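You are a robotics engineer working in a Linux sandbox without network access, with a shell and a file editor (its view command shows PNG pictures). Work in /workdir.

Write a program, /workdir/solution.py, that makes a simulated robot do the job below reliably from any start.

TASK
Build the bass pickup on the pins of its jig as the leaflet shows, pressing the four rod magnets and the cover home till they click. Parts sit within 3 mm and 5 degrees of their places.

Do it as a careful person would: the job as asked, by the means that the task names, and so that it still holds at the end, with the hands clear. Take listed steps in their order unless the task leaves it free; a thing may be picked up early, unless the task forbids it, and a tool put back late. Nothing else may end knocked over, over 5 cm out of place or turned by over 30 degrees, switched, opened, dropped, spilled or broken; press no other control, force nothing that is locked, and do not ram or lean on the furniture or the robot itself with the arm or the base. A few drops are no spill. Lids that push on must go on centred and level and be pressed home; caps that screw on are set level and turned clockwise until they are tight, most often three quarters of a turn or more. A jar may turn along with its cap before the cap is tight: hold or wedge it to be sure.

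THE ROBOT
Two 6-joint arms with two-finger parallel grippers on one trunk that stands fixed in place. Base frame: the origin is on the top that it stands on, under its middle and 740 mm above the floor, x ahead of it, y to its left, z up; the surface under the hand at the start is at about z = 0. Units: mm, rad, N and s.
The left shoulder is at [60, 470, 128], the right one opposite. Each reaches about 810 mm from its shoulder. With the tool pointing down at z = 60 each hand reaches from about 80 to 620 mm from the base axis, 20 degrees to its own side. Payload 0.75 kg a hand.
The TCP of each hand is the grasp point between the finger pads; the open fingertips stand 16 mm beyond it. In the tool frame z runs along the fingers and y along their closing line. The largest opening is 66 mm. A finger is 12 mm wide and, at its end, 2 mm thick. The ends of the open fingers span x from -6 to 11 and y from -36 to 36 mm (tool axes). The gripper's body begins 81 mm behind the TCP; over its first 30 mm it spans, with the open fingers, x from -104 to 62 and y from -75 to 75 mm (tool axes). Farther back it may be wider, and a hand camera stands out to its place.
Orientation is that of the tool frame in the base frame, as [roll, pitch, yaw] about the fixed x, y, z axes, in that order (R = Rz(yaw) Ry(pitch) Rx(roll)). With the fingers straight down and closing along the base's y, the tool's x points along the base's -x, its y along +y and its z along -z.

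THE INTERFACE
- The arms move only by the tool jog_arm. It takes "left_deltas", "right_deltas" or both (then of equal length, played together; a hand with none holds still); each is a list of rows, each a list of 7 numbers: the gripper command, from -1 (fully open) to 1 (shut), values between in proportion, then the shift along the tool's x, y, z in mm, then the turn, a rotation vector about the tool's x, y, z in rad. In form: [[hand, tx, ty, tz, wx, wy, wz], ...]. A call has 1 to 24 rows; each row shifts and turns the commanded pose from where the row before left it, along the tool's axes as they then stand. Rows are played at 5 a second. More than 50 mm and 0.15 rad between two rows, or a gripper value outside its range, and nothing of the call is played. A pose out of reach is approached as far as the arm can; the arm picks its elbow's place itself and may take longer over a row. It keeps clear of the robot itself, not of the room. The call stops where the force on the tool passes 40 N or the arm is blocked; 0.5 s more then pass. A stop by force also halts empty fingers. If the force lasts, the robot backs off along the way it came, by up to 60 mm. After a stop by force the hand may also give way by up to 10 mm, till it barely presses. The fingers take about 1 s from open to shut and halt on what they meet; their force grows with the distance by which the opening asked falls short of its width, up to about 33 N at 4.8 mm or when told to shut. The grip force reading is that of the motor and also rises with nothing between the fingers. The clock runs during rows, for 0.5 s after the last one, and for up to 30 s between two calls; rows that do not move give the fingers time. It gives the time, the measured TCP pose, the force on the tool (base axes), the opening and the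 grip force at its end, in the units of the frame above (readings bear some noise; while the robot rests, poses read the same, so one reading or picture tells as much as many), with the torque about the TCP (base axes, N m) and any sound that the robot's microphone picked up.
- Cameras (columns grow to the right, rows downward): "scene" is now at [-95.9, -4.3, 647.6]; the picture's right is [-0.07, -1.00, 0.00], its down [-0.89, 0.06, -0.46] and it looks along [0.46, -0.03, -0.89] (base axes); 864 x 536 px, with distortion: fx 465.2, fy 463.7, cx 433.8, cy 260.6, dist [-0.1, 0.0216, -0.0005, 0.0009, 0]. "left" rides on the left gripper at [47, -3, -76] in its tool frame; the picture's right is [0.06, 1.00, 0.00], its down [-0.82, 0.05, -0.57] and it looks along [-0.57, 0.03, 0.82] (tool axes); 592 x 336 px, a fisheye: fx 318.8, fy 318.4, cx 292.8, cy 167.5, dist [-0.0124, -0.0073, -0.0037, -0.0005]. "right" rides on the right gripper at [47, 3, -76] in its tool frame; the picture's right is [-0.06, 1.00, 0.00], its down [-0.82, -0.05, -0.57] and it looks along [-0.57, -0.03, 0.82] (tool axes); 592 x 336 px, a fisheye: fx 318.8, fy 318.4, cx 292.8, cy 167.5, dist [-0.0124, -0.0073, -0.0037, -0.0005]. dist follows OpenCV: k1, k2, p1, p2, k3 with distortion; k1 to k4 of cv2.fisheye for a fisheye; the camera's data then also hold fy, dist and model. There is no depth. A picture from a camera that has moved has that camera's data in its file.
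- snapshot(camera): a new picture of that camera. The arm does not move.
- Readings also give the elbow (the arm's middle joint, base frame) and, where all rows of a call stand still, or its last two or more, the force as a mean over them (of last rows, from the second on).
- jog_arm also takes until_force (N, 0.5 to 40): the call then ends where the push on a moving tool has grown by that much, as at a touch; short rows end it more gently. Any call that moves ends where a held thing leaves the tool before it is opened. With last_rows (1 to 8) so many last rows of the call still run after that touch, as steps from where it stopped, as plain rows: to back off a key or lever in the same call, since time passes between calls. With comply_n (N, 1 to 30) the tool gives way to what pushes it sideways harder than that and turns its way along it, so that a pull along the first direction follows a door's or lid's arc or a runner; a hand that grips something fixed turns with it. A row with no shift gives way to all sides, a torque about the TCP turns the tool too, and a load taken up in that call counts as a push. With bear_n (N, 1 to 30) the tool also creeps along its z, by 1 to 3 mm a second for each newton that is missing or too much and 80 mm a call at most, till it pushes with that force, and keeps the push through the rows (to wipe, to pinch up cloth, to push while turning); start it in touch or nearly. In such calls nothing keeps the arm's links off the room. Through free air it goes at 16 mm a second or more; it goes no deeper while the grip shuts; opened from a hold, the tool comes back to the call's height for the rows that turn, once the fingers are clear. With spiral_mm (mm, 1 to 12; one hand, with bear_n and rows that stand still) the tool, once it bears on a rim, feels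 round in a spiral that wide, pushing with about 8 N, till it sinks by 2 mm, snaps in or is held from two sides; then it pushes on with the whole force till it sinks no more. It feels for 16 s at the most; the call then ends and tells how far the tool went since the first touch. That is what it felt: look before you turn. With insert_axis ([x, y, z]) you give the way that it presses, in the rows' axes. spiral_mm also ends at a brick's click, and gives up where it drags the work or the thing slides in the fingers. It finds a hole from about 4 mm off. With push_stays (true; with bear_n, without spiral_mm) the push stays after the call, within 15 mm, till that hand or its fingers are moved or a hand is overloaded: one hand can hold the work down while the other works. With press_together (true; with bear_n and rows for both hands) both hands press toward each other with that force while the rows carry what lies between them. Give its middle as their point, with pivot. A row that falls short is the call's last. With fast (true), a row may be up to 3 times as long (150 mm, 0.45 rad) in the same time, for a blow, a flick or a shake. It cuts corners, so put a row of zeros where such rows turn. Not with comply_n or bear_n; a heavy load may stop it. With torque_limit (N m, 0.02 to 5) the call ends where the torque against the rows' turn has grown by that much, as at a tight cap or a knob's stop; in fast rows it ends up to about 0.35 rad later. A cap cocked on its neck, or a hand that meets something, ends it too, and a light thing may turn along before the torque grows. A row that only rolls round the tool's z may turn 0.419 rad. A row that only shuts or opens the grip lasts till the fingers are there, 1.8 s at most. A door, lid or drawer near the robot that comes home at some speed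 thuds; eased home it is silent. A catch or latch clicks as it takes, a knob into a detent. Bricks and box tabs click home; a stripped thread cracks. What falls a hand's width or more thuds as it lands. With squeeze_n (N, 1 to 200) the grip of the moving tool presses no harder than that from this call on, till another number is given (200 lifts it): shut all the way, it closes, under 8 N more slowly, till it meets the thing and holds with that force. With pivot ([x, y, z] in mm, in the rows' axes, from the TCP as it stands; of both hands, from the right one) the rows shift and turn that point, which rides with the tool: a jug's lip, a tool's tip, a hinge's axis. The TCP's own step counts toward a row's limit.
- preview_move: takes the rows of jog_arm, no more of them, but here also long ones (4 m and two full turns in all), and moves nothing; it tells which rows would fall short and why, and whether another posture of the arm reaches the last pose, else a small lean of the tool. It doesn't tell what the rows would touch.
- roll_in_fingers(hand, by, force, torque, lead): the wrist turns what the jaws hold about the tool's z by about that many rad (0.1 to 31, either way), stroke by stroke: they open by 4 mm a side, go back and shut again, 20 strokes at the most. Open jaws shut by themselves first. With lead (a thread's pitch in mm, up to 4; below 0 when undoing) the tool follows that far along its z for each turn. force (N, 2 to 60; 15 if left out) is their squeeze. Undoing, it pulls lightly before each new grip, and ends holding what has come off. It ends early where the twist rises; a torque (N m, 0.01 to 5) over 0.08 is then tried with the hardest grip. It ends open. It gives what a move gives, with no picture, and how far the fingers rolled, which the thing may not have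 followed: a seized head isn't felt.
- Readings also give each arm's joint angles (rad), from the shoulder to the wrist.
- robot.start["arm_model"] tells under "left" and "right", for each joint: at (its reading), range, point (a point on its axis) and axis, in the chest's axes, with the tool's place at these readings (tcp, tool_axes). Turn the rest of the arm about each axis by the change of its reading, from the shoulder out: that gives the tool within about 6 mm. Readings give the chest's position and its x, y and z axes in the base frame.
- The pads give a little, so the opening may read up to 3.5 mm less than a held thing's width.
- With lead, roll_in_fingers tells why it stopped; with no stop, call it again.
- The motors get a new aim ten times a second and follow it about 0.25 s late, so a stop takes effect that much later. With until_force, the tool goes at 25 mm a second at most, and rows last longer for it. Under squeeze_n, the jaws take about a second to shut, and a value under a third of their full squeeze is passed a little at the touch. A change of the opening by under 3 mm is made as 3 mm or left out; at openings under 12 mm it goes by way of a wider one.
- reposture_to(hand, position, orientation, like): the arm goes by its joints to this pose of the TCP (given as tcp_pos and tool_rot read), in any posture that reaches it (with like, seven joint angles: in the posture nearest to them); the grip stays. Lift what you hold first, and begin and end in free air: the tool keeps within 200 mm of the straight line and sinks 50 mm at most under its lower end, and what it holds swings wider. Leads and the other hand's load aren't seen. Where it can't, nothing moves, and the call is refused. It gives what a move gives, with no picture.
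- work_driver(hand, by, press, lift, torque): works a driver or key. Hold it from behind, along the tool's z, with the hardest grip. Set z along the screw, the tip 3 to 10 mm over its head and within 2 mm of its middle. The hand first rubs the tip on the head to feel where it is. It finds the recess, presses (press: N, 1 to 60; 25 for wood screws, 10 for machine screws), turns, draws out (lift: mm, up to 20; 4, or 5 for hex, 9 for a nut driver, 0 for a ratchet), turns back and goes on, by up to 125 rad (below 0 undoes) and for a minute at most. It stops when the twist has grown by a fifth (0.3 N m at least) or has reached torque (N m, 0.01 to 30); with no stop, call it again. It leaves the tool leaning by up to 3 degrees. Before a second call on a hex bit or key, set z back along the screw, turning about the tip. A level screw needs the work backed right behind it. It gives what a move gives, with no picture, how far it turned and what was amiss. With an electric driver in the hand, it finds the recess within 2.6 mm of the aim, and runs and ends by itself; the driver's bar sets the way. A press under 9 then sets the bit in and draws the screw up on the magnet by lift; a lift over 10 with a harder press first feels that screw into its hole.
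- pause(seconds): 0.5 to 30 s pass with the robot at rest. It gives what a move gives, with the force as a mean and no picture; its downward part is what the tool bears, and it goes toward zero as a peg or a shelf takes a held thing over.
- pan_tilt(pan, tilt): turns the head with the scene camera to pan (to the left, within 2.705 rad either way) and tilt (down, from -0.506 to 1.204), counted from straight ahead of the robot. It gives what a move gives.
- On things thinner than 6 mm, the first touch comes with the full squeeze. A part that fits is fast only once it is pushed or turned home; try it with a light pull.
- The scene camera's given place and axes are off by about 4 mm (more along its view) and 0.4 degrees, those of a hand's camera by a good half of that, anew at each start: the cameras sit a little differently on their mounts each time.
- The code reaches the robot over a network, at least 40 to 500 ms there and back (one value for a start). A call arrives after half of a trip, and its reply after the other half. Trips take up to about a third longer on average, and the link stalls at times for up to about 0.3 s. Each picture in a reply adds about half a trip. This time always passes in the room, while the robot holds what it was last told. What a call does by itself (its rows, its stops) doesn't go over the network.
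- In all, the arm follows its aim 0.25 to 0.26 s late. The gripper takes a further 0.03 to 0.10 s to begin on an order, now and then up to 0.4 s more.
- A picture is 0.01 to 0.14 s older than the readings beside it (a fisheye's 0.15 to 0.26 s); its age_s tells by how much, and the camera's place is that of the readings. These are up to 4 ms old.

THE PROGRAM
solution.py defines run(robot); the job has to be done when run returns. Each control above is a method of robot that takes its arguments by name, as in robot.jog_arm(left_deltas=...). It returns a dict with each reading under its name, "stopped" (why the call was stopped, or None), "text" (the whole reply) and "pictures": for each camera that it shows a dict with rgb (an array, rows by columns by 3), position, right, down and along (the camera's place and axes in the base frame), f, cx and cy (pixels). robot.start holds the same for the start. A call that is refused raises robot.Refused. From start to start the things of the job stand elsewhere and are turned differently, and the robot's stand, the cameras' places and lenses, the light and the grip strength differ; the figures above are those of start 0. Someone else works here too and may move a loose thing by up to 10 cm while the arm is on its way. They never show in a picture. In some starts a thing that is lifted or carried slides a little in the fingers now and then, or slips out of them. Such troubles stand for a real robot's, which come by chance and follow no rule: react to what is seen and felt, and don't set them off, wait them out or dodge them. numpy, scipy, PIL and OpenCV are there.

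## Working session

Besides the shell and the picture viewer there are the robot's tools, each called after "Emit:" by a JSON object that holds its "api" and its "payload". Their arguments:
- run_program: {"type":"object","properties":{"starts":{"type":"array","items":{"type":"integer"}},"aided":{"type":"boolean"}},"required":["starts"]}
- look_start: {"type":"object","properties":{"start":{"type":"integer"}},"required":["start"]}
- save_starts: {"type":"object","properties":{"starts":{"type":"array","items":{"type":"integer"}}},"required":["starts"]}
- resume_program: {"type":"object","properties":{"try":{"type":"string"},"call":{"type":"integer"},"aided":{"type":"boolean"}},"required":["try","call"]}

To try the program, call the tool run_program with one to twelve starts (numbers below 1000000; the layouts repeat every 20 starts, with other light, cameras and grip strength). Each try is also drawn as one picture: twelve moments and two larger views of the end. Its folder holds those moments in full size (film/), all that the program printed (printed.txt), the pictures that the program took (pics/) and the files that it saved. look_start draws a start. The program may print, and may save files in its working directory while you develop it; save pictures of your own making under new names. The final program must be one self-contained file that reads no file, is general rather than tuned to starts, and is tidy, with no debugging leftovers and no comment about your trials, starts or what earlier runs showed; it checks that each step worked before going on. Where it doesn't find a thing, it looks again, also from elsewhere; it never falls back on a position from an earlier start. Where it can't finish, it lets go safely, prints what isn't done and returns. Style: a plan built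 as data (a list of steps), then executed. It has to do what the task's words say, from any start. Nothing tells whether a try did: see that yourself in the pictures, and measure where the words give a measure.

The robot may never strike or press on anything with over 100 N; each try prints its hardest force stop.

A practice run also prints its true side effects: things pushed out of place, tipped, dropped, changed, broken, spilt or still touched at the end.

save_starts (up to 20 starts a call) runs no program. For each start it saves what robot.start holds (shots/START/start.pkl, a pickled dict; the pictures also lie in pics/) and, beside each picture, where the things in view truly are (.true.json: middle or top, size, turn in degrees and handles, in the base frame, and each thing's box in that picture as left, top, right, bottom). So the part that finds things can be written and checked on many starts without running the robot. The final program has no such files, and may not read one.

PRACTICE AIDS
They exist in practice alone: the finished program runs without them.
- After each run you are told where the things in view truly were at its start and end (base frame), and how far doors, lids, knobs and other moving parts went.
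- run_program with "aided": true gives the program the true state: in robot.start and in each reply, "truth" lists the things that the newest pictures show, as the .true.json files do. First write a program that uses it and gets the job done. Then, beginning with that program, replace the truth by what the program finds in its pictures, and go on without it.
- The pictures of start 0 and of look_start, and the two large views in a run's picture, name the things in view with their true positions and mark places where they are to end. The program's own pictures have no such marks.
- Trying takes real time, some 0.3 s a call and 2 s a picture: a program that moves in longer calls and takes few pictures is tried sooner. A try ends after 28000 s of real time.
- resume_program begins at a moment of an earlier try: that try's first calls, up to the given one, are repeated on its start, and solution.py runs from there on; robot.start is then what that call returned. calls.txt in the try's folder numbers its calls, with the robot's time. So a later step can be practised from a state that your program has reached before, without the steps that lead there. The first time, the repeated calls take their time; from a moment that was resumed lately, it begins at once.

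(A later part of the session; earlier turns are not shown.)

```bash
cd /workdir/dev; ls; wc -l p*.py devtail.py; cat mk.sh; cat p1_geom.py p2_shapes.py
```

```text
an1.py
an2.py
an3.py
an4.py
an5.py
armerr.py
armerr2.py
armerr3.py
cal.pkl
devtail.py
dv.py
e_common.py
e_ctl.py
e_joint.py
e_mag.py
e_plate.py
e_prev.py
e_scene.py
e_spi.py
e_stiff.py
e_views.py
exp2.py
exp_common.py
fing.py
fits.pkl
geo.py
kin0.py
lib.py
mk.sh
mm.py
mont.py
old
p10_grasp.py
p11_job.py
p1_geom.py
p2_shapes.py
p3_view.py
p4_parts.py
p5_chart.py
p6_survey.py
p7_bench.py
p8_arm.py
p9_eyes.py
plot.py
prev.pkl
scn.py
series.pkl
so.sh
t1.py
t10.py
t11.py
t12.py
t13.py
t14.py
t15.py
t16.py
t17.py
t18.py
t19.py
t2.py
t20.py
t21.py
t22.py
t23.py
t24.py
t25.py
t26.py
t27.py
t28.py
t29.py
t3.py
t30.py
t4.py
t5.py
t6.py
t7.py
t8.py
t9.py
t_col.py
t_find.py
t_sur.py
trk.py
trq.py
tru.py
zoom.py
  197 p10_grasp.py
  283 p11_job.py
  168 p1_geom.py
  118 p2_shapes.py
  148 p3_view.py
   67 p4_parts.py
   60 p5_chart.py
   80 p6_survey.py
  106 p7_bench.py
  300 p8_arm.py
  122 p9_eyes.py
   28 plot.py
   73 devtail.py
 1750 total
#!/bin/bash
cd /workdir/dev; cat $(ls p[0-9]*_*.py | sort -V | grep -v "${SKIP:-NONE}") "$@" devtail.py > ../solution.py; python3 -m py_compile ../solution.py
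from collections import namedtuple
from functools import lru_cache
from itertools import islice, product

import cv2
import numpy as np
from scipy import ndimage
from scipy.spatial import ConvexHull

UP = np.array([0.0, 0.0, 1.0])
DEG = np.pi / 180


# ---------------------------------------------------------------- geometry

def turn(vector):
    return cv2.Rodrigues(np.asarray(vector, float).reshape(3, 1))[0]


def turn_vector(rotation):
    skew = np.array([rotation[2, 1] - rotation[1, 2], rotation[0, 2] - rotation[2, 0],
                     rotation[1, 0] - rotation[0, 1]]) / 2
    if np.trace(rotation) > 2.99:
        return skew * (1 + skew @ skew / 6)
    return cv2.Rodrigues(np.ascontiguousarray(rotation))[0].ravel()


def about_x(angle):
    c, s = np.cos(angle), np.sin(angle)
    return np.array([[1, 0, 0], [0, c, -s], [0, s, c]])


def about_y(angle):
    c, s = np.cos(angle), np.sin(angle)
    return np.array([[c, 0, s], [0, 1, 0], [-s, 0, c]])


def about_z(angle):
    c, s = np.cos(angle), np.sin(angle)
    return np.array([[c, -s, 0], [s, c, 0], [0, 0, 1]])


def frame(position=(0, 0, 0), rotation=np.eye(3)):
    pose = np.eye(4)
    pose[:3, :3] = rotation
    pose[:3, 3] = position
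    return pose


def inverse(pose):
    return frame(-pose[:3, :3].T @ pose[:3, 3], pose[:3, :3].T)


def apply(pose, points):
    return np.asarray(points, float) @ pose[:3, :3].T + pose[:3, 3]


def shifted(pose, shift):
    return frame(pose[:3, 3] + shift, pose[:3, :3])


def nudged(pose, step):
    """The pose moved by step[:3] and turned about its own origin by step[3:], in the outer axes."""
    return frame(pose[:3, 3] + step[:3], turn(step[3:]) @ pose[:3, :3])


def offset(pose, reference):
    """The step that nudges the reference to the pose."""
    return np.r_[pose[:3, 3] - reference[:3, 3], turn_vector(pose[:3, :3] @ reference[:3, :3].T)]


def flat(x, y, z, yaw):
    return frame((x, y, z), about_z(yaw))


def yaw_of(pose):
    return np.arctan2(pose[1, 0], pose[0, 0])


def tilt_of(pose):
    return np.arccos(np.clip(pose[2, 2], -1, 1))


def wrap(angle, period=2 * np.pi):
    return (angle + period / 2) % period - period / 2


def norm(vector):
    return float(np.linalg.norm(vector))


def unit(vectors):
    return vectors / np.maximum(np.linalg.norm(vectors, axis=-1, keepdims=True), 1e-9)


def cross_matrix(v):
    return np.array([[0, -v[2], v[1]], [v[2], 0, -v[0]], [-v[1], v[0], 0]])


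def tool_axes(heading, lean=0.0):
    """Fingers down, the camera looking toward the heading; a positive lean raises the camera's side."""
    return about_z(heading) @ about_y(np.pi + lean)


class Chain:
    """The kinematics of one arm: waist, shoulder, elbow and a wrist of three meeting axes."""

    JOINTS = [0, 1, 3, 4, 5, 6]

    def __init__(self, model, chest):
        at = np.array(model["at"])[self.JOINTS]
        points = np.array(model["point"])[self.JOINTS] + chest
        self.limits = np.array(model["range"])[self.JOINTS]
        self.side = np.sign(model["axis"][0][2])
        self.shoulder = points[1]
        self.upper = norm(points[2] - points[1])
        self.fore = norm(points[4] - points[2])
        self.hand = norm(np.array(model["tcp"]) + chest - points[4])
        azimuth = self.side * at[0]
        outward = np.array([np.cos(azimuth), np.sin(azimuth), 0])
        self.crank = np.arctan2((points[2] - points[1]) @ outward, points[2, 2] - points[1, 2]) - at[1]

    def links(self, q):
        """The tool's pose, and each joint's axis and a point on it."""
        waist = about_z(self.side * q[0])
        fore = waist @ about_y(q[1] + q[2])
        rolled = fore @ about_z(self.side * q[3])
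        tool = rolled @ about_y(q[4]) @ about_z(self.side * q[5])
        bend = q[1] + self.crank
        elbow = self.shoulder + waist @ [self.upper * np.sin(bend), 0, self.upper * np.cos(bend)]
        wrist = elbow + self.fore * fore[:, 2]
        axes = np.array([self.side * UP, waist[:, 1], waist[:, 1], self.side * fore[:, 2], rolled[:, 1],
                         self.side * tool[:, 2]])
        points = np.array([self.shoulder, self.shoulder, elbow, wrist, wrist, wrist])
        return frame(wrist + self.hand * tool[:, 2], tool), axes, points

    def pose(self, q):
        return self.links(q)[0]

    def jacobian(self, q, point):
        _, axes, points = self.links(q)
        return np.hstack([np.cross(axes, point - points), axes]).T

    def joints(self, pose, near=None):
        """The elbow-up angles for a pose, limits aside; None beyond the arm's length."""
        reach = pose[:3, 3] - self.hand * pose[:3, 2] - self.shoulder
        azimuth = np.arctan2(reach[1], reach[0])
        cosine = (reach @ reach - self.upper ** 2 - self.fore ** 2) / (2 * self.upper * self.fore)
        if abs(cosine) >= 1:
            return None
        bend = np.arccos(cosine)
        upper = (np.arctan2(np.hypot(*reach[:2]), reach[2])
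                 - np.arctan2(self.fore * np.sin(bend), self.upper + self.fore * cosine))
        wrist = (about_z(azimuth) @ about_y(upper + bend)).T @ pose[:3, :3]
        q = np.array([self.side * azimuth, upper - self.crank, bend + self.crank,
                      self.side * np.arctan2(wrist[1, 2], wrist[0, 2]),
                      np.arctan2(np.hypot(wrist[0, 2], wrist[1, 2]), wrist[2, 2]),
                      self.side * np.arctan2(wrist[2, 1], -wrist[2, 0])])
        if near is not None:
            q[5] = near[5] + wrap(q[5] - near[5])
        return q

    def slack(self, q):
        """How far the angles are from their ends, the trunk, a stretched elbow and a straight wrist."""
        if q is None:
            return -1.0
        return min((q - self.limits[:, 0]).min(), (self.limits[:, 1] - q).min(), 3 * (1.33 - q[0]),
                   q[2] - self.crank - 0.2, q[4] - 0.25, 2.0 - abs(q[3]))


# ---------------------------------------------------------------- shapes

def oval(length, width, spacing=2.0, x=0.0, y=0.0):
    """Points and outward normals round an oval with half-circle ends."""
    radius, half = width / 2, (length - width) / 2
    count = max(6, int(np.pi * radius / spacing))
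    angles = (np.arange(count) + 0.5) / count * np.pi - np.pi / 2
    normals = np.c_[np.cos(angles), np.sin(angles)]
    points = normals * radius + [half, 0]
    count = int(2 * half / spacing)
    if count:
        along = half - (np.arange(count) + 0.5) / count * 2 * half
        points = np.r_[points, np.c_[along, np.full(count, radius)]]
        normals = np.r_[normals, np.tile([0.0, 1.0], (count, 1))]
    return np.r_[points, -points] + [x, y], np.r_[normals, -normals]


def circle(diameter, x=0.0, y=0.0):
    return oval(diameter, diameter, 1.5, x, y)


def oblong(length, width, spacing=2.5):
    rows = []
    for size, other, normal in ((length, width, (0.0, 1.0)), (width, length, (1.0, 0.0))):
        count = int(size / spacing)
        along = ((np.arange(count) + 0.5) / count - 0.5) * size
        rows.append(np.c_[np.outer(along, normal[::-1]) + np.multiply(normal, other / 2),
                          np.tile(normal, (count, 1))])
    rows = np.vstack(rows)
    return np.r_[rows[:, :2], -rows[:, :2]], np.r_[rows[:, 2:], -rows[:, 2:]]


class Shape:
    """A thing as the cameras see it: edges between faces, upright rods, and convex solids that hide."""

    def __init__(self):
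        self.edges = np.zeros((0, 14))
        self.rods = []
        self.solids = []

    def rim(self, outline, z, facing=1, hole=False, weight=1.0, wall=0.0, slopes=(0, 90)):
        """The edge between a face that looks up or down and a wall of the given height, each with its slope."""
        points, normals = outline
        count = len(points)
        sides = np.c_[-normals if hole else normals, np.zeros(count)]
        faces = [facing * UP * np.cos(slope * DEG) + sides * np.sin(slope * DEG) for slope in slopes]
        rows = np.c_[points, np.full(count, z), np.cross(UP, sides), faces[0], faces[1],
                     np.full(count, weight), np.full(count, wall)]
        self.edges = np.r_[self.edges, rows]
        return self

    def solid(self, outline, bottom, top):
        points, normals = outline
        angles = np.arange(0, 360, 90 if len(np.unique(normals, axis=0)) == 4 else 15) * DEG
        normals = np.c_[np.cos(angles), np.sin(angles)]
        planes = np.c_[normals, np.zeros(len(angles)), -(points @ normals.T).max(axis=0)]
        self.solids.append(np.r_[planes, [[0, 0, 1, -top], [0, 0, -1, bottom]]])
        return self

    def block(self, outline, bottom, top, foot_weight=0.3):
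        self.rim(outline, top, wall=top - bottom).solid(outline, bottom, top)
        return self.rim(outline, bottom, -1, weight=foot_weight) if foot_weight else self

    def rod(self, diameter, x, y, bottom, top, weight=1.0):
        self.rods.append((np.array([x, y, bottom]), np.array([x, y, top]), diameter / 2, weight))
        return self

    def add(self, other, pose):
        rotation = pose[:3, :3]
        edges = other.edges.copy()
        edges[:, :12] = (edges[:, :12].reshape(-1, 4, 3) @ rotation.T).reshape(-1, 12)
        edges[:, :3] += pose[:3, 3]
        self.edges = np.r_[self.edges, edges]
        self.rods += [(apply(pose, a), apply(pose, b), radius, weight) for a, b, radius, weight in other.rods]
        self.solids += moved_solids(other.solids, pose)
        return self

    def outline(self, eye, others=()):
        """The edge points seen from the eye, their tangents and their weights."""
        edges = self.edges
        sight = unit(eye - edges[:, :3])
        face, side = (sight * edges[:, 6:9]).sum(axis=1), (sight * edges[:, 9:12]).sum(axis=1)
        thin_wall = (side > 0) & (face > 0) & (np.abs(side * edges[:, 13] - 1.2) < 0.9)
        rows = [np.c_[edges[:, :6], edges[:, 12] * np.where(thin_wall, 0.3, 1)][(face > 0.05) | (side > 0.08)]]
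        for bottom, top, radius, weight in self.rods:
            axis = unit(top - bottom)
            aside = unit(np.cross(axis, eye - bottom)) * radius
            count = max(2, int(norm(np.cross(top - bottom, unit(eye - bottom))) / 1.2))
            middle = bottom + np.outer((np.arange(count) + 0.5) / count, top - bottom)
            rows.append(np.c_[np.r_[middle + aside, middle - aside], np.tile(np.r_[axis, weight], (2 * count, 1))])
        rows = np.vstack(rows)
        rows = rows[~hidden(rows[:, :3], eye, self.solids, -0.6) & ~hidden(rows[:, :3], eye, others, 0.8)]
        return rows[:, :3], rows[:, 3:6], rows[:, 6]


def moved_solids(solids, pose):
    back = inverse(pose)
    return [planes @ back for planes in solids]


def hull(points):
    return np.unique(np.round(ConvexHull(points).equations, 6), axis=0)


def hidden(points, eye, solids, growth):
    """Which points lie behind any of the convex solids, each grown by so many mm."""
    result = np.zeros(len(points), bool)
    for planes in solids:
        start = points @ planes[:, :3].T + planes[:, 3] - growth
        rate = (eye - points) @ planes[:, :3].T
        rate[np.abs(rate) < 1e-9] = 1e-9
        crossing = -start / rate
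        enter = np.where(rate < 0, crossing, 0).max(axis=1, initial=0)
        leave = np.where(rate > 0, crossing, 1).min(axis=1, initial=1)
        result |= enter < leave
    return result
```

```bash
cd /workdir/dev; cat p3_view.py p4_parts.py p5_chart.py
```

```text
# ---------------------------------------------------------------- pictures

class View:
    """One picture with its camera; poses of things are given in the camera's axes."""

    def __init__(self, picture):
        self.rgb = np.asarray(picture["rgb"], np.float32)
        self.smooth = cv2.GaussianBlur(self.rgb, (0, 0), 0.7)
        left, _, right = np.linalg.svd(np.array([picture["right"], picture["down"], picture["along"]]).T)
        self.pose = frame(picture["position"], left @ right)
        self.focal = np.array([picture["f"], picture.get("fy", picture["f"])])
        self.centre = np.array([picture["cx"], picture["cy"]])
        self.dist = np.r_[picture.get("dist", []), np.zeros(5)][:5]
        self.fisheye = picture.get("model") == "fisheye"

    def project(self, points):
        k = self.dist
        if self.fisheye:
            radius = np.maximum(np.hypot(points[..., 0], points[..., 1]), 1e-9)
            angle = np.arctan2(radius, points[..., 2])
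            square = np.minimum(angle ** 2, 1.7)
            bent = angle * (1 + square * (k[0] + square * (k[1] + square * (k[2] + square * k[3]))))
            return points[..., :2] * (bent / radius)[..., None] * self.focal + self.centre
        depth = np.maximum(points[..., 2], 1e-3)
        x, y = points[..., 0] / depth, points[..., 1] / depth
        square = np.minimum(x * x + y * y, 2.5)
        radial = 1 + square * (k[0] + square * (k[1] + square * k[4]))
        bent = np.stack([x * radial + 2 * k[2] * x * y + k[3] * (square + 2 * x * x),
                         y * radial + k[2] * (square + 2 * y * y) + 2 * k[3] * x * y], axis=-1)
        return bent * self.focal + self.centre

    def inside(self, pixels, border=3):
        height, width = self.rgb.shape[:2]
        return ((pixels > border) & (pixels < [width - 1 - border, height - 1 - border])).all(axis=-1)

    def colours(self, pixels, image=None):
        return cv2.remap(self.smooth if image is None else image, pixels.astype(np.float32), None,
                         cv2.INTER_LINEAR, borderMode=cv2.BORDER_REPLICATE)

    def contour(self, shape, pose, blockers=(), border=3):
        """A shape's visible edge points: in its own axes, as pixels, their pixel normals, their weights."""
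        back = inverse(pose)
        points, tangents, weights = shape.outline(back[:3, 3], moved_solids(blockers, back))
        pixels = self.project(apply(pose, points))
        along = self.project(apply(pose, points + 0.1 * tangents)) - pixels
        keep = self.inside(pixels, border)
        spacing = np.minimum(np.linalg.norm(along, axis=1) * 10, 1)
        return points[keep], pixels[keep], (unit(along)[:, ::-1] * [1, -1])[keep], (weights * spacing)[keep]

    def edge_offsets(self, pixels, normals, reach):
        """How far along each normal the likeliest edge lies, and its strength."""
        steps = np.arange(-reach - 1.5, reach + 1.6, 0.5)
        line = pixels[:, None] + normals[:, None] * steps[:, None]
        aside = (normals[:, ::-1] * [0.8, -0.8])[:, None]
        profile = (self.colours(line + aside) + self.colours(line - aside)) / 2
        slope = np.linalg.norm(profile[:, 2:] - profile[:, :-2], axis=2)
        before, here, after = slope[:, :-2], slope[:, 1:-1], slope[:, 2:]
        steps = steps[2:-2]
        peaks = np.where((here >= before) & (here > after), here, 0)
        best = (np.sqrt(peaks) * np.exp(-0.5 * (steps / reach) ** 2)).argmax(axis=1)
        at = np.arange(len(pixels)), best
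        bend = np.minimum(before[at] - 2 * here[at] + after[at], -1e-6)
        return steps[best] + 0.25 * np.clip((before[at] - after[at]) / bend, -1, 1), peaks[at]

    def pixel_rates(self, pose, points, normals):
        """Pixels moved along the normals for each unit of a nudge of the pose."""
        seen = apply(pose, points)
        pixels = self.project(seen)
        rates = np.stack([((self.project(seen + 0.01 * axis) - pixels) * normals).sum(axis=1) * 100
                          for axis in np.eye(3)], axis=1)
        return np.c_[rates, np.cross(seen - pose[:3, 3], rates)]

    def refine(self, shape, pose, prior, spread, blockers=(), reaches=(6, 4, 3, 2, 2, 1.5, 1.5)):
        """Fits a shape's edges to the picture's, given a prior pose and its covariance."""
        stiffness = np.linalg.inv(spread)
        fit = Fit(pose, np.zeros((6, 6)), 0.0, 0.0)
        for reach in reaches:
            points, pixels, normals, weights = self.contour(shape, pose, blockers)
            if len(points) < 6:
                return Fit(pose, np.zeros((6, 6)), 0.0, 0.0)
            offsets, strength = self.edge_offsets(pixels, normals, reach)
            rates = self.pixel_rates(pose, points, normals)
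            trust = weights * np.clip((strength - 2) / 10, 0, 1)
            drift, step = offset(pose, prior), np.zeros(6)
            for scale in (reach / 2, reach / 3, max(reach / 4, 0.45)):
                heed = EDGE_WEIGHT * trust / (1 + ((offsets - rates @ step) / scale) ** 2) ** 2
                information = rates.T @ (rates * heed[:, None])
                step = np.linalg.solve(information + stiffness, rates.T @ (heed * offsets) - stiffness @ drift)
            pose = nudged(pose, step)
            support = float((trust * np.exp(-0.5 * ((offsets - rates @ step) / 0.8) ** 2)).sum())
            fit = Fit(pose, information, support / weights.sum(), support)
        return fit

    def likely_shifts(self, shape, pose, spread, blockers, count):
        """The nudges within the prior that slide the shape's outline onto the most edges."""
        points, pixels, normals, weights = self.contour(shape, pose, blockers, border=-20)
        if len(points) < 6:
            return []
        middle = points.mean(axis=0, keepdims=True)
        rates = np.vstack([self.pixel_rates(pose, middle, axis[None]) for axis in np.eye(2)])
        scatter = rates @ spread @ rates.T + np.eye(2)
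        spans = np.minimum(3 * np.sqrt(np.diag(scatter)), 70)
        grid = np.stack(np.meshgrid(*[np.arange(-span, span + 1, 1.5) for span in spans]), axis=-1)
        gradients = [cv2.GaussianBlur(cv2.Sobel(self.rgb, cv2.CV_32F, dx, 1 - dx) / 8, (0, 0), 1.3) for dx in (1, 0)]
        score = np.zeros(grid.shape[:2])
        for i in range(0, len(points), 1 + len(points) // 120):
            across, down = (self.colours(pixels[i] + grid, image) for image in gradients)
            normal = np.linalg.norm(across * normals[i, 0] + down * normals[i, 1], axis=2)
            tangent = np.linalg.norm(across * normals[i, 1] - down * normals[i, 0], axis=2)
            score += weights[i] * np.tanh(np.maximum(normal - tangent, 0) / 8) * self.inside(pixels[i] + grid, 0)
        score *= np.exp(-0.03 * ((grid @ np.linalg.inv(scatter)) * grid).sum(axis=2))
        peaks = np.argwhere((score == ndimage.maximum_filter(score, 5)) & (score > 0))
        peaks = sorted(peaks, key=lambda at: -score[tuple(at)])[:count]
        return [spread @ rates.T @ np.linalg.solve(scatter, grid[tuple(at)]) for at in peaks]

    def locate(self, shape, prior, spread, blockers=(), tries=3, rounds=1):
        """The best fit of a shape that is expected near the prior pose."""
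        stiffness = np.linalg.inv(spread)

        def merit(fit):
            drift = offset(fit.pose, prior)
            return np.sqrt(fit.support * fit.match) * np.exp(-0.008 * drift @ stiffness @ drift)
        best, start = self.refine(shape, prior, prior, spread, blockers), prior
        for _ in range(rounds):
            starts = [nudged(start, step) for step in self.likely_shifts(shape, start, spread, blockers, tries)]
            best = max([best] + [self.refine(shape, pose, prior, spread, blockers) for pose in starts], key=merit)
            wider = self.refine(shape, best.pose, prior, spread, blockers, (12, 8, 5, 3, 2, 1.5, 1.5))
            best = max(best, wider, key=merit)
            start = best.pose
        return best


EDGE_WEIGHT = 0.5


class Fit:
    """A fitted pose, what the picture tells of it, and the share and number of its edges that were found."""

    def __init__(self, pose, information, match, support):
        self.pose, self.information, self.match, self.support = pose, information, match, support


def spread_of(shift, angle, rotation=np.eye(3)):
    """The covariance of a pose from its errors along and about the given axes (mm, degrees)."""
    axes = np.kron(np.eye(2), rotation)
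    return axes @ np.diag(np.r_[np.ones(3) * shift, np.ones(3) * angle * DEG] ** 2) @ axes.T


# ---------------------------------------------------------------- the things on the bench

PITCH = 19.0
HOLES = [(k - 1.5) * PITCH for k in range(4)]
PINS = [-50.0, 50.0]
SCREWS = list(product((-74, 74), (-29, 29)))
BAR_TOP, PIN_TOP, RIB_TOP = 30.0, 38.0, 16.0
MAGNET_WIDTH, MAGNET_LENGTH, BEVEL = 9.5, 19.0, 0.82


class Kind:
    """A flat-topped thing, its origin under its middle and x along its length.

    A paint is a brightness, warmth and greenness against the mat's, then a tolerance for each."""

    def __init__(self, name, size, paints, rounded=True, holes=(), bite=0.0):
        self.name, self.paints, self.holes, self.bite = name, np.array(paints), holes, bite
        self.length, self.width, self.height = size
        self.outline = (oval if rounded else oblong)(self.length, self.width)
        self.yaws = np.arange(0, 180, 7.5) * DEG
        self.lying = np.eye(4)
        self.shape = Shape().block(self.outline, 0, self.height)
        for hole in holes:
            self.shape.rim(hole, self.height, hole=True, wall=2)


def row_of_holes(diameter):
    return [circle(diameter, x) for x in HOLES]


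LONG_PLATE = Kind("long plate", (112, 32, 2), [(-0.2, 0.45, 0, 0.25, 0.18, 0.1)], bite=-4.0,
                  holes=row_of_holes(9.5) + [circle(4.3, x) for x in PINS])
SHORT_PLATE = Kind("short plate", (83, 26, 2), [(0, 1.3, -0.32, 0.3, 0.35, 0.14)], bite=-2.5,
                   holes=row_of_holes(9.9))
COIL = Kind("coil", (82, 24.8, 11), [(0.3, 1.6, 0, 0.5, 0.4, 0.14), (1.0, 0.95, 0.08, 0.3, 0.3, 0.1)], bite=3.0,
            holes=[oval(69, 11.8)])
COVER = Kind("cover", (88.7, 31.8, 15), [(0.9, 0.66, 0.06, 0.25, 0.16, 0.1)], bite=4.0, holes=row_of_holes(10.2))

MAGNET = Kind("magnet", (MAGNET_LENGTH, MAGNET_WIDTH, 6), [(0.75, 0.4, 0, 0.4, 0.17, 0.08)])
MAGNET.outline = oblong(MAGNET_LENGTH, MAGNET_WIDTH - 1.5)
MAGNET.lying = frame((0, 0, MAGNET_WIDTH / 2), about_y(np.pi / 2))
MAGNET.shape = Shape().rod(MAGNET_WIDTH, 0, 0, 1 - MAGNET_LENGTH / 2, MAGNET_LENGTH / 2 - 1)
MAGNET.shape.solid(circle(MAGNET_WIDTH), -MAGNET_LENGTH / 2, MAGNET_LENGTH / 2)
for end in (-1, 1):
    MAGNET.shape.rim(circle(MAGNET_WIDTH - 2 * BEVEL), end * MAGNET_LENGTH / 2, end, slopes=(0, 45))
    MAGNET.shape.rim(circle(MAGNET_WIDTH), end * (MAGNET_LENGTH / 2 - BEVEL), end, slopes=(45, 90))

WOOD = [(0.45, 0.95, 0.06, 0.25, 0.2, 0.1)]
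BOARD = Kind("parts board", (150, 150, 8), WOOD, rounded=False)
RACK = Kind("magnet rack", (150, 50, 8), WOOD, rounded=False)
RACK.shape.block(oblong(140, 26), RACK.height, 13, 0)

LEAFLET = Kind("leaflet", (430, 60, 0), [(0.7, 0.53, 0.01, 0.3, 0.15, 0.08)], rounded=False)
LEAFLET.yaws = np.arange(-135, -44, 3) * DEG
LEAFLET.shape = Shape().add(Shape().rim(oblong(420, 306, 6), 0), frame((0, 46.5, 132.5), about_x(60 * DEG)))
LEAFLET_ROOM = hull([(x, y, z) for x in (-222, 222) for y, z in ((-42, 0), (120, 280), (175, 280), (175, 0))])

JIG = Kind("jig", (169.6, 79.6, 11.9), [(0.3, 0.38, 0, 0.7, 0.12, 0.07)], rounded=False)
JIG.shape.block(oblong(115.4, 19.8), JIG.height, BAR_TOP, 0)
for pin in PINS:
    JIG.shape.rod(3.8, pin, 0, BAR_TOP + 0.5, PIN_TOP - 2).solid(circle(3.8, pin), BAR_TOP, PIN_TOP)
for screw in SCREWS:
    JIG.shape.rim(circle(8.6, *screw), JIG.height + 0.3, weight=0.5)

PARTS = (LONG_PLATE, SHORT_PLATE, COIL, COVER, MAGNET)


class Chart:
    """A picture laid out on the bench as seen from above, in which things are sought by paint and outline."""

    STEP = 2.0
    TONES = np.array([[1 / 3, 1, -0.5], [1 / 3, 0, 1], [1 / 3, -1, -0.5]])

    def __init__(self, view, bounds):
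        self.view, self.camera = view, view.pose
        self.grid = np.stack(np.meshgrid(*[np.arange(*span, self.STEP) for span in bounds], indexing="ij"), axis=-1)
        colours, seen = self.colours(0.0)
        blue = seen & (colours[..., 2] > 1.15 * colours[..., 0]) & (colours[..., 2] > colours[..., 1])
        self.mat = np.median(colours[blue] if blue.sum() > 500 else colours.reshape(-1, 3), axis=0)

    def colours(self, height):
        points = apply(inverse(self.camera), np.dstack([self.grid, np.full(self.grid.shape[:2], height)]))
        pixels = self.view.project(points)
        return self.view.colours(pixels, self.view.rgb) + 4, self.view.inside(pixels, 0) & (points[..., 2] > 0)

    def likeness(self, paints, height):
        colours, seen = self.colours(height)
        tones = np.log(colours / self.mat) @ self.TONES
        misfit = np.min([(((tones - paint[:3]) / paint[3:]) ** 2).sum(axis=2) for paint in paints], axis=0)
        return np.float32(seen / (1 + misfit ** 2 / 9))

    def stencil(self, kind, yaw):
        """Weights that sum to one on the thing's face and to minus one round about it."""
        half = int(np.hypot(kind.length, kind.width) / 2 / self.STEP) + 7
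        fine = np.zeros((3 * (2 * half + 1),) * 2, np.uint8)
        for (points, _), value in [(kind.outline, 255)] + [(hole, 0) for hole in kind.holes]:
            corners = (points @ about_z(yaw)[:2, :2].T / self.STEP + half) * 3 + 1
            cv2.fillConvexPoly(fine, cv2.convexHull(np.int32(corners[:, ::-1] * 16)), value, cv2.LINE_8, 4)
        face = cv2.resize(fine, None, fx=1 / 3, fy=1 / 3, interpolation=cv2.INTER_AREA) / 255
        around = (ndimage.distance_transform_edt(face < 0.5) < 4.5) & (face < 0.1)
        return np.float32(face / face.sum() - around / around.sum())

    def candidates(self, kind, base, count):
        """The best scores and poses for a thing that lies on something of the given height."""
        likeness = self.likeness(kind.paints, base + kind.height)
        scores = np.array([cv2.filter2D(likeness, -1, self.stencil(kind, yaw), borderType=cv2.BORDER_REPLICATE)
                           for yaw in kind.yaws])
        best = scores.max(axis=0)
        peaks = np.argwhere((best == ndimage.maximum_filter(best, 9)) & (best > 0.1))
        peaks = sorted(map(tuple, peaks), key=lambda at: -best[at])[:count]
        return [(float(best[at]), flat(*self.grid[at], base, kind.yaws[scores[:, at[0], at[1]].argmax()]) @ kind.lying)
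                for at in peaks]

    def find(self, kind, base=0.0, count=4):
        """The candidates with their edges fitted, as merit and pose, the best first."""
        spread = spread_of([4, 4, 0.3], [0.1, 0.1, 4], self.camera[:3, :3].T)
        found = []
        for score, pose in self.candidates(kind, base, count):
            prior = inverse(self.camera) @ pose
            if kind is MAGNET:
                found.append((score, pose))
            else:
                fit = self.view.locate(kind.shape, prior, spread, tries=1)
                found.append((np.sqrt(score) * fit.match, self.camera @ fit.pose))
        return sorted(found, key=lambda entry: -entry[0])
```

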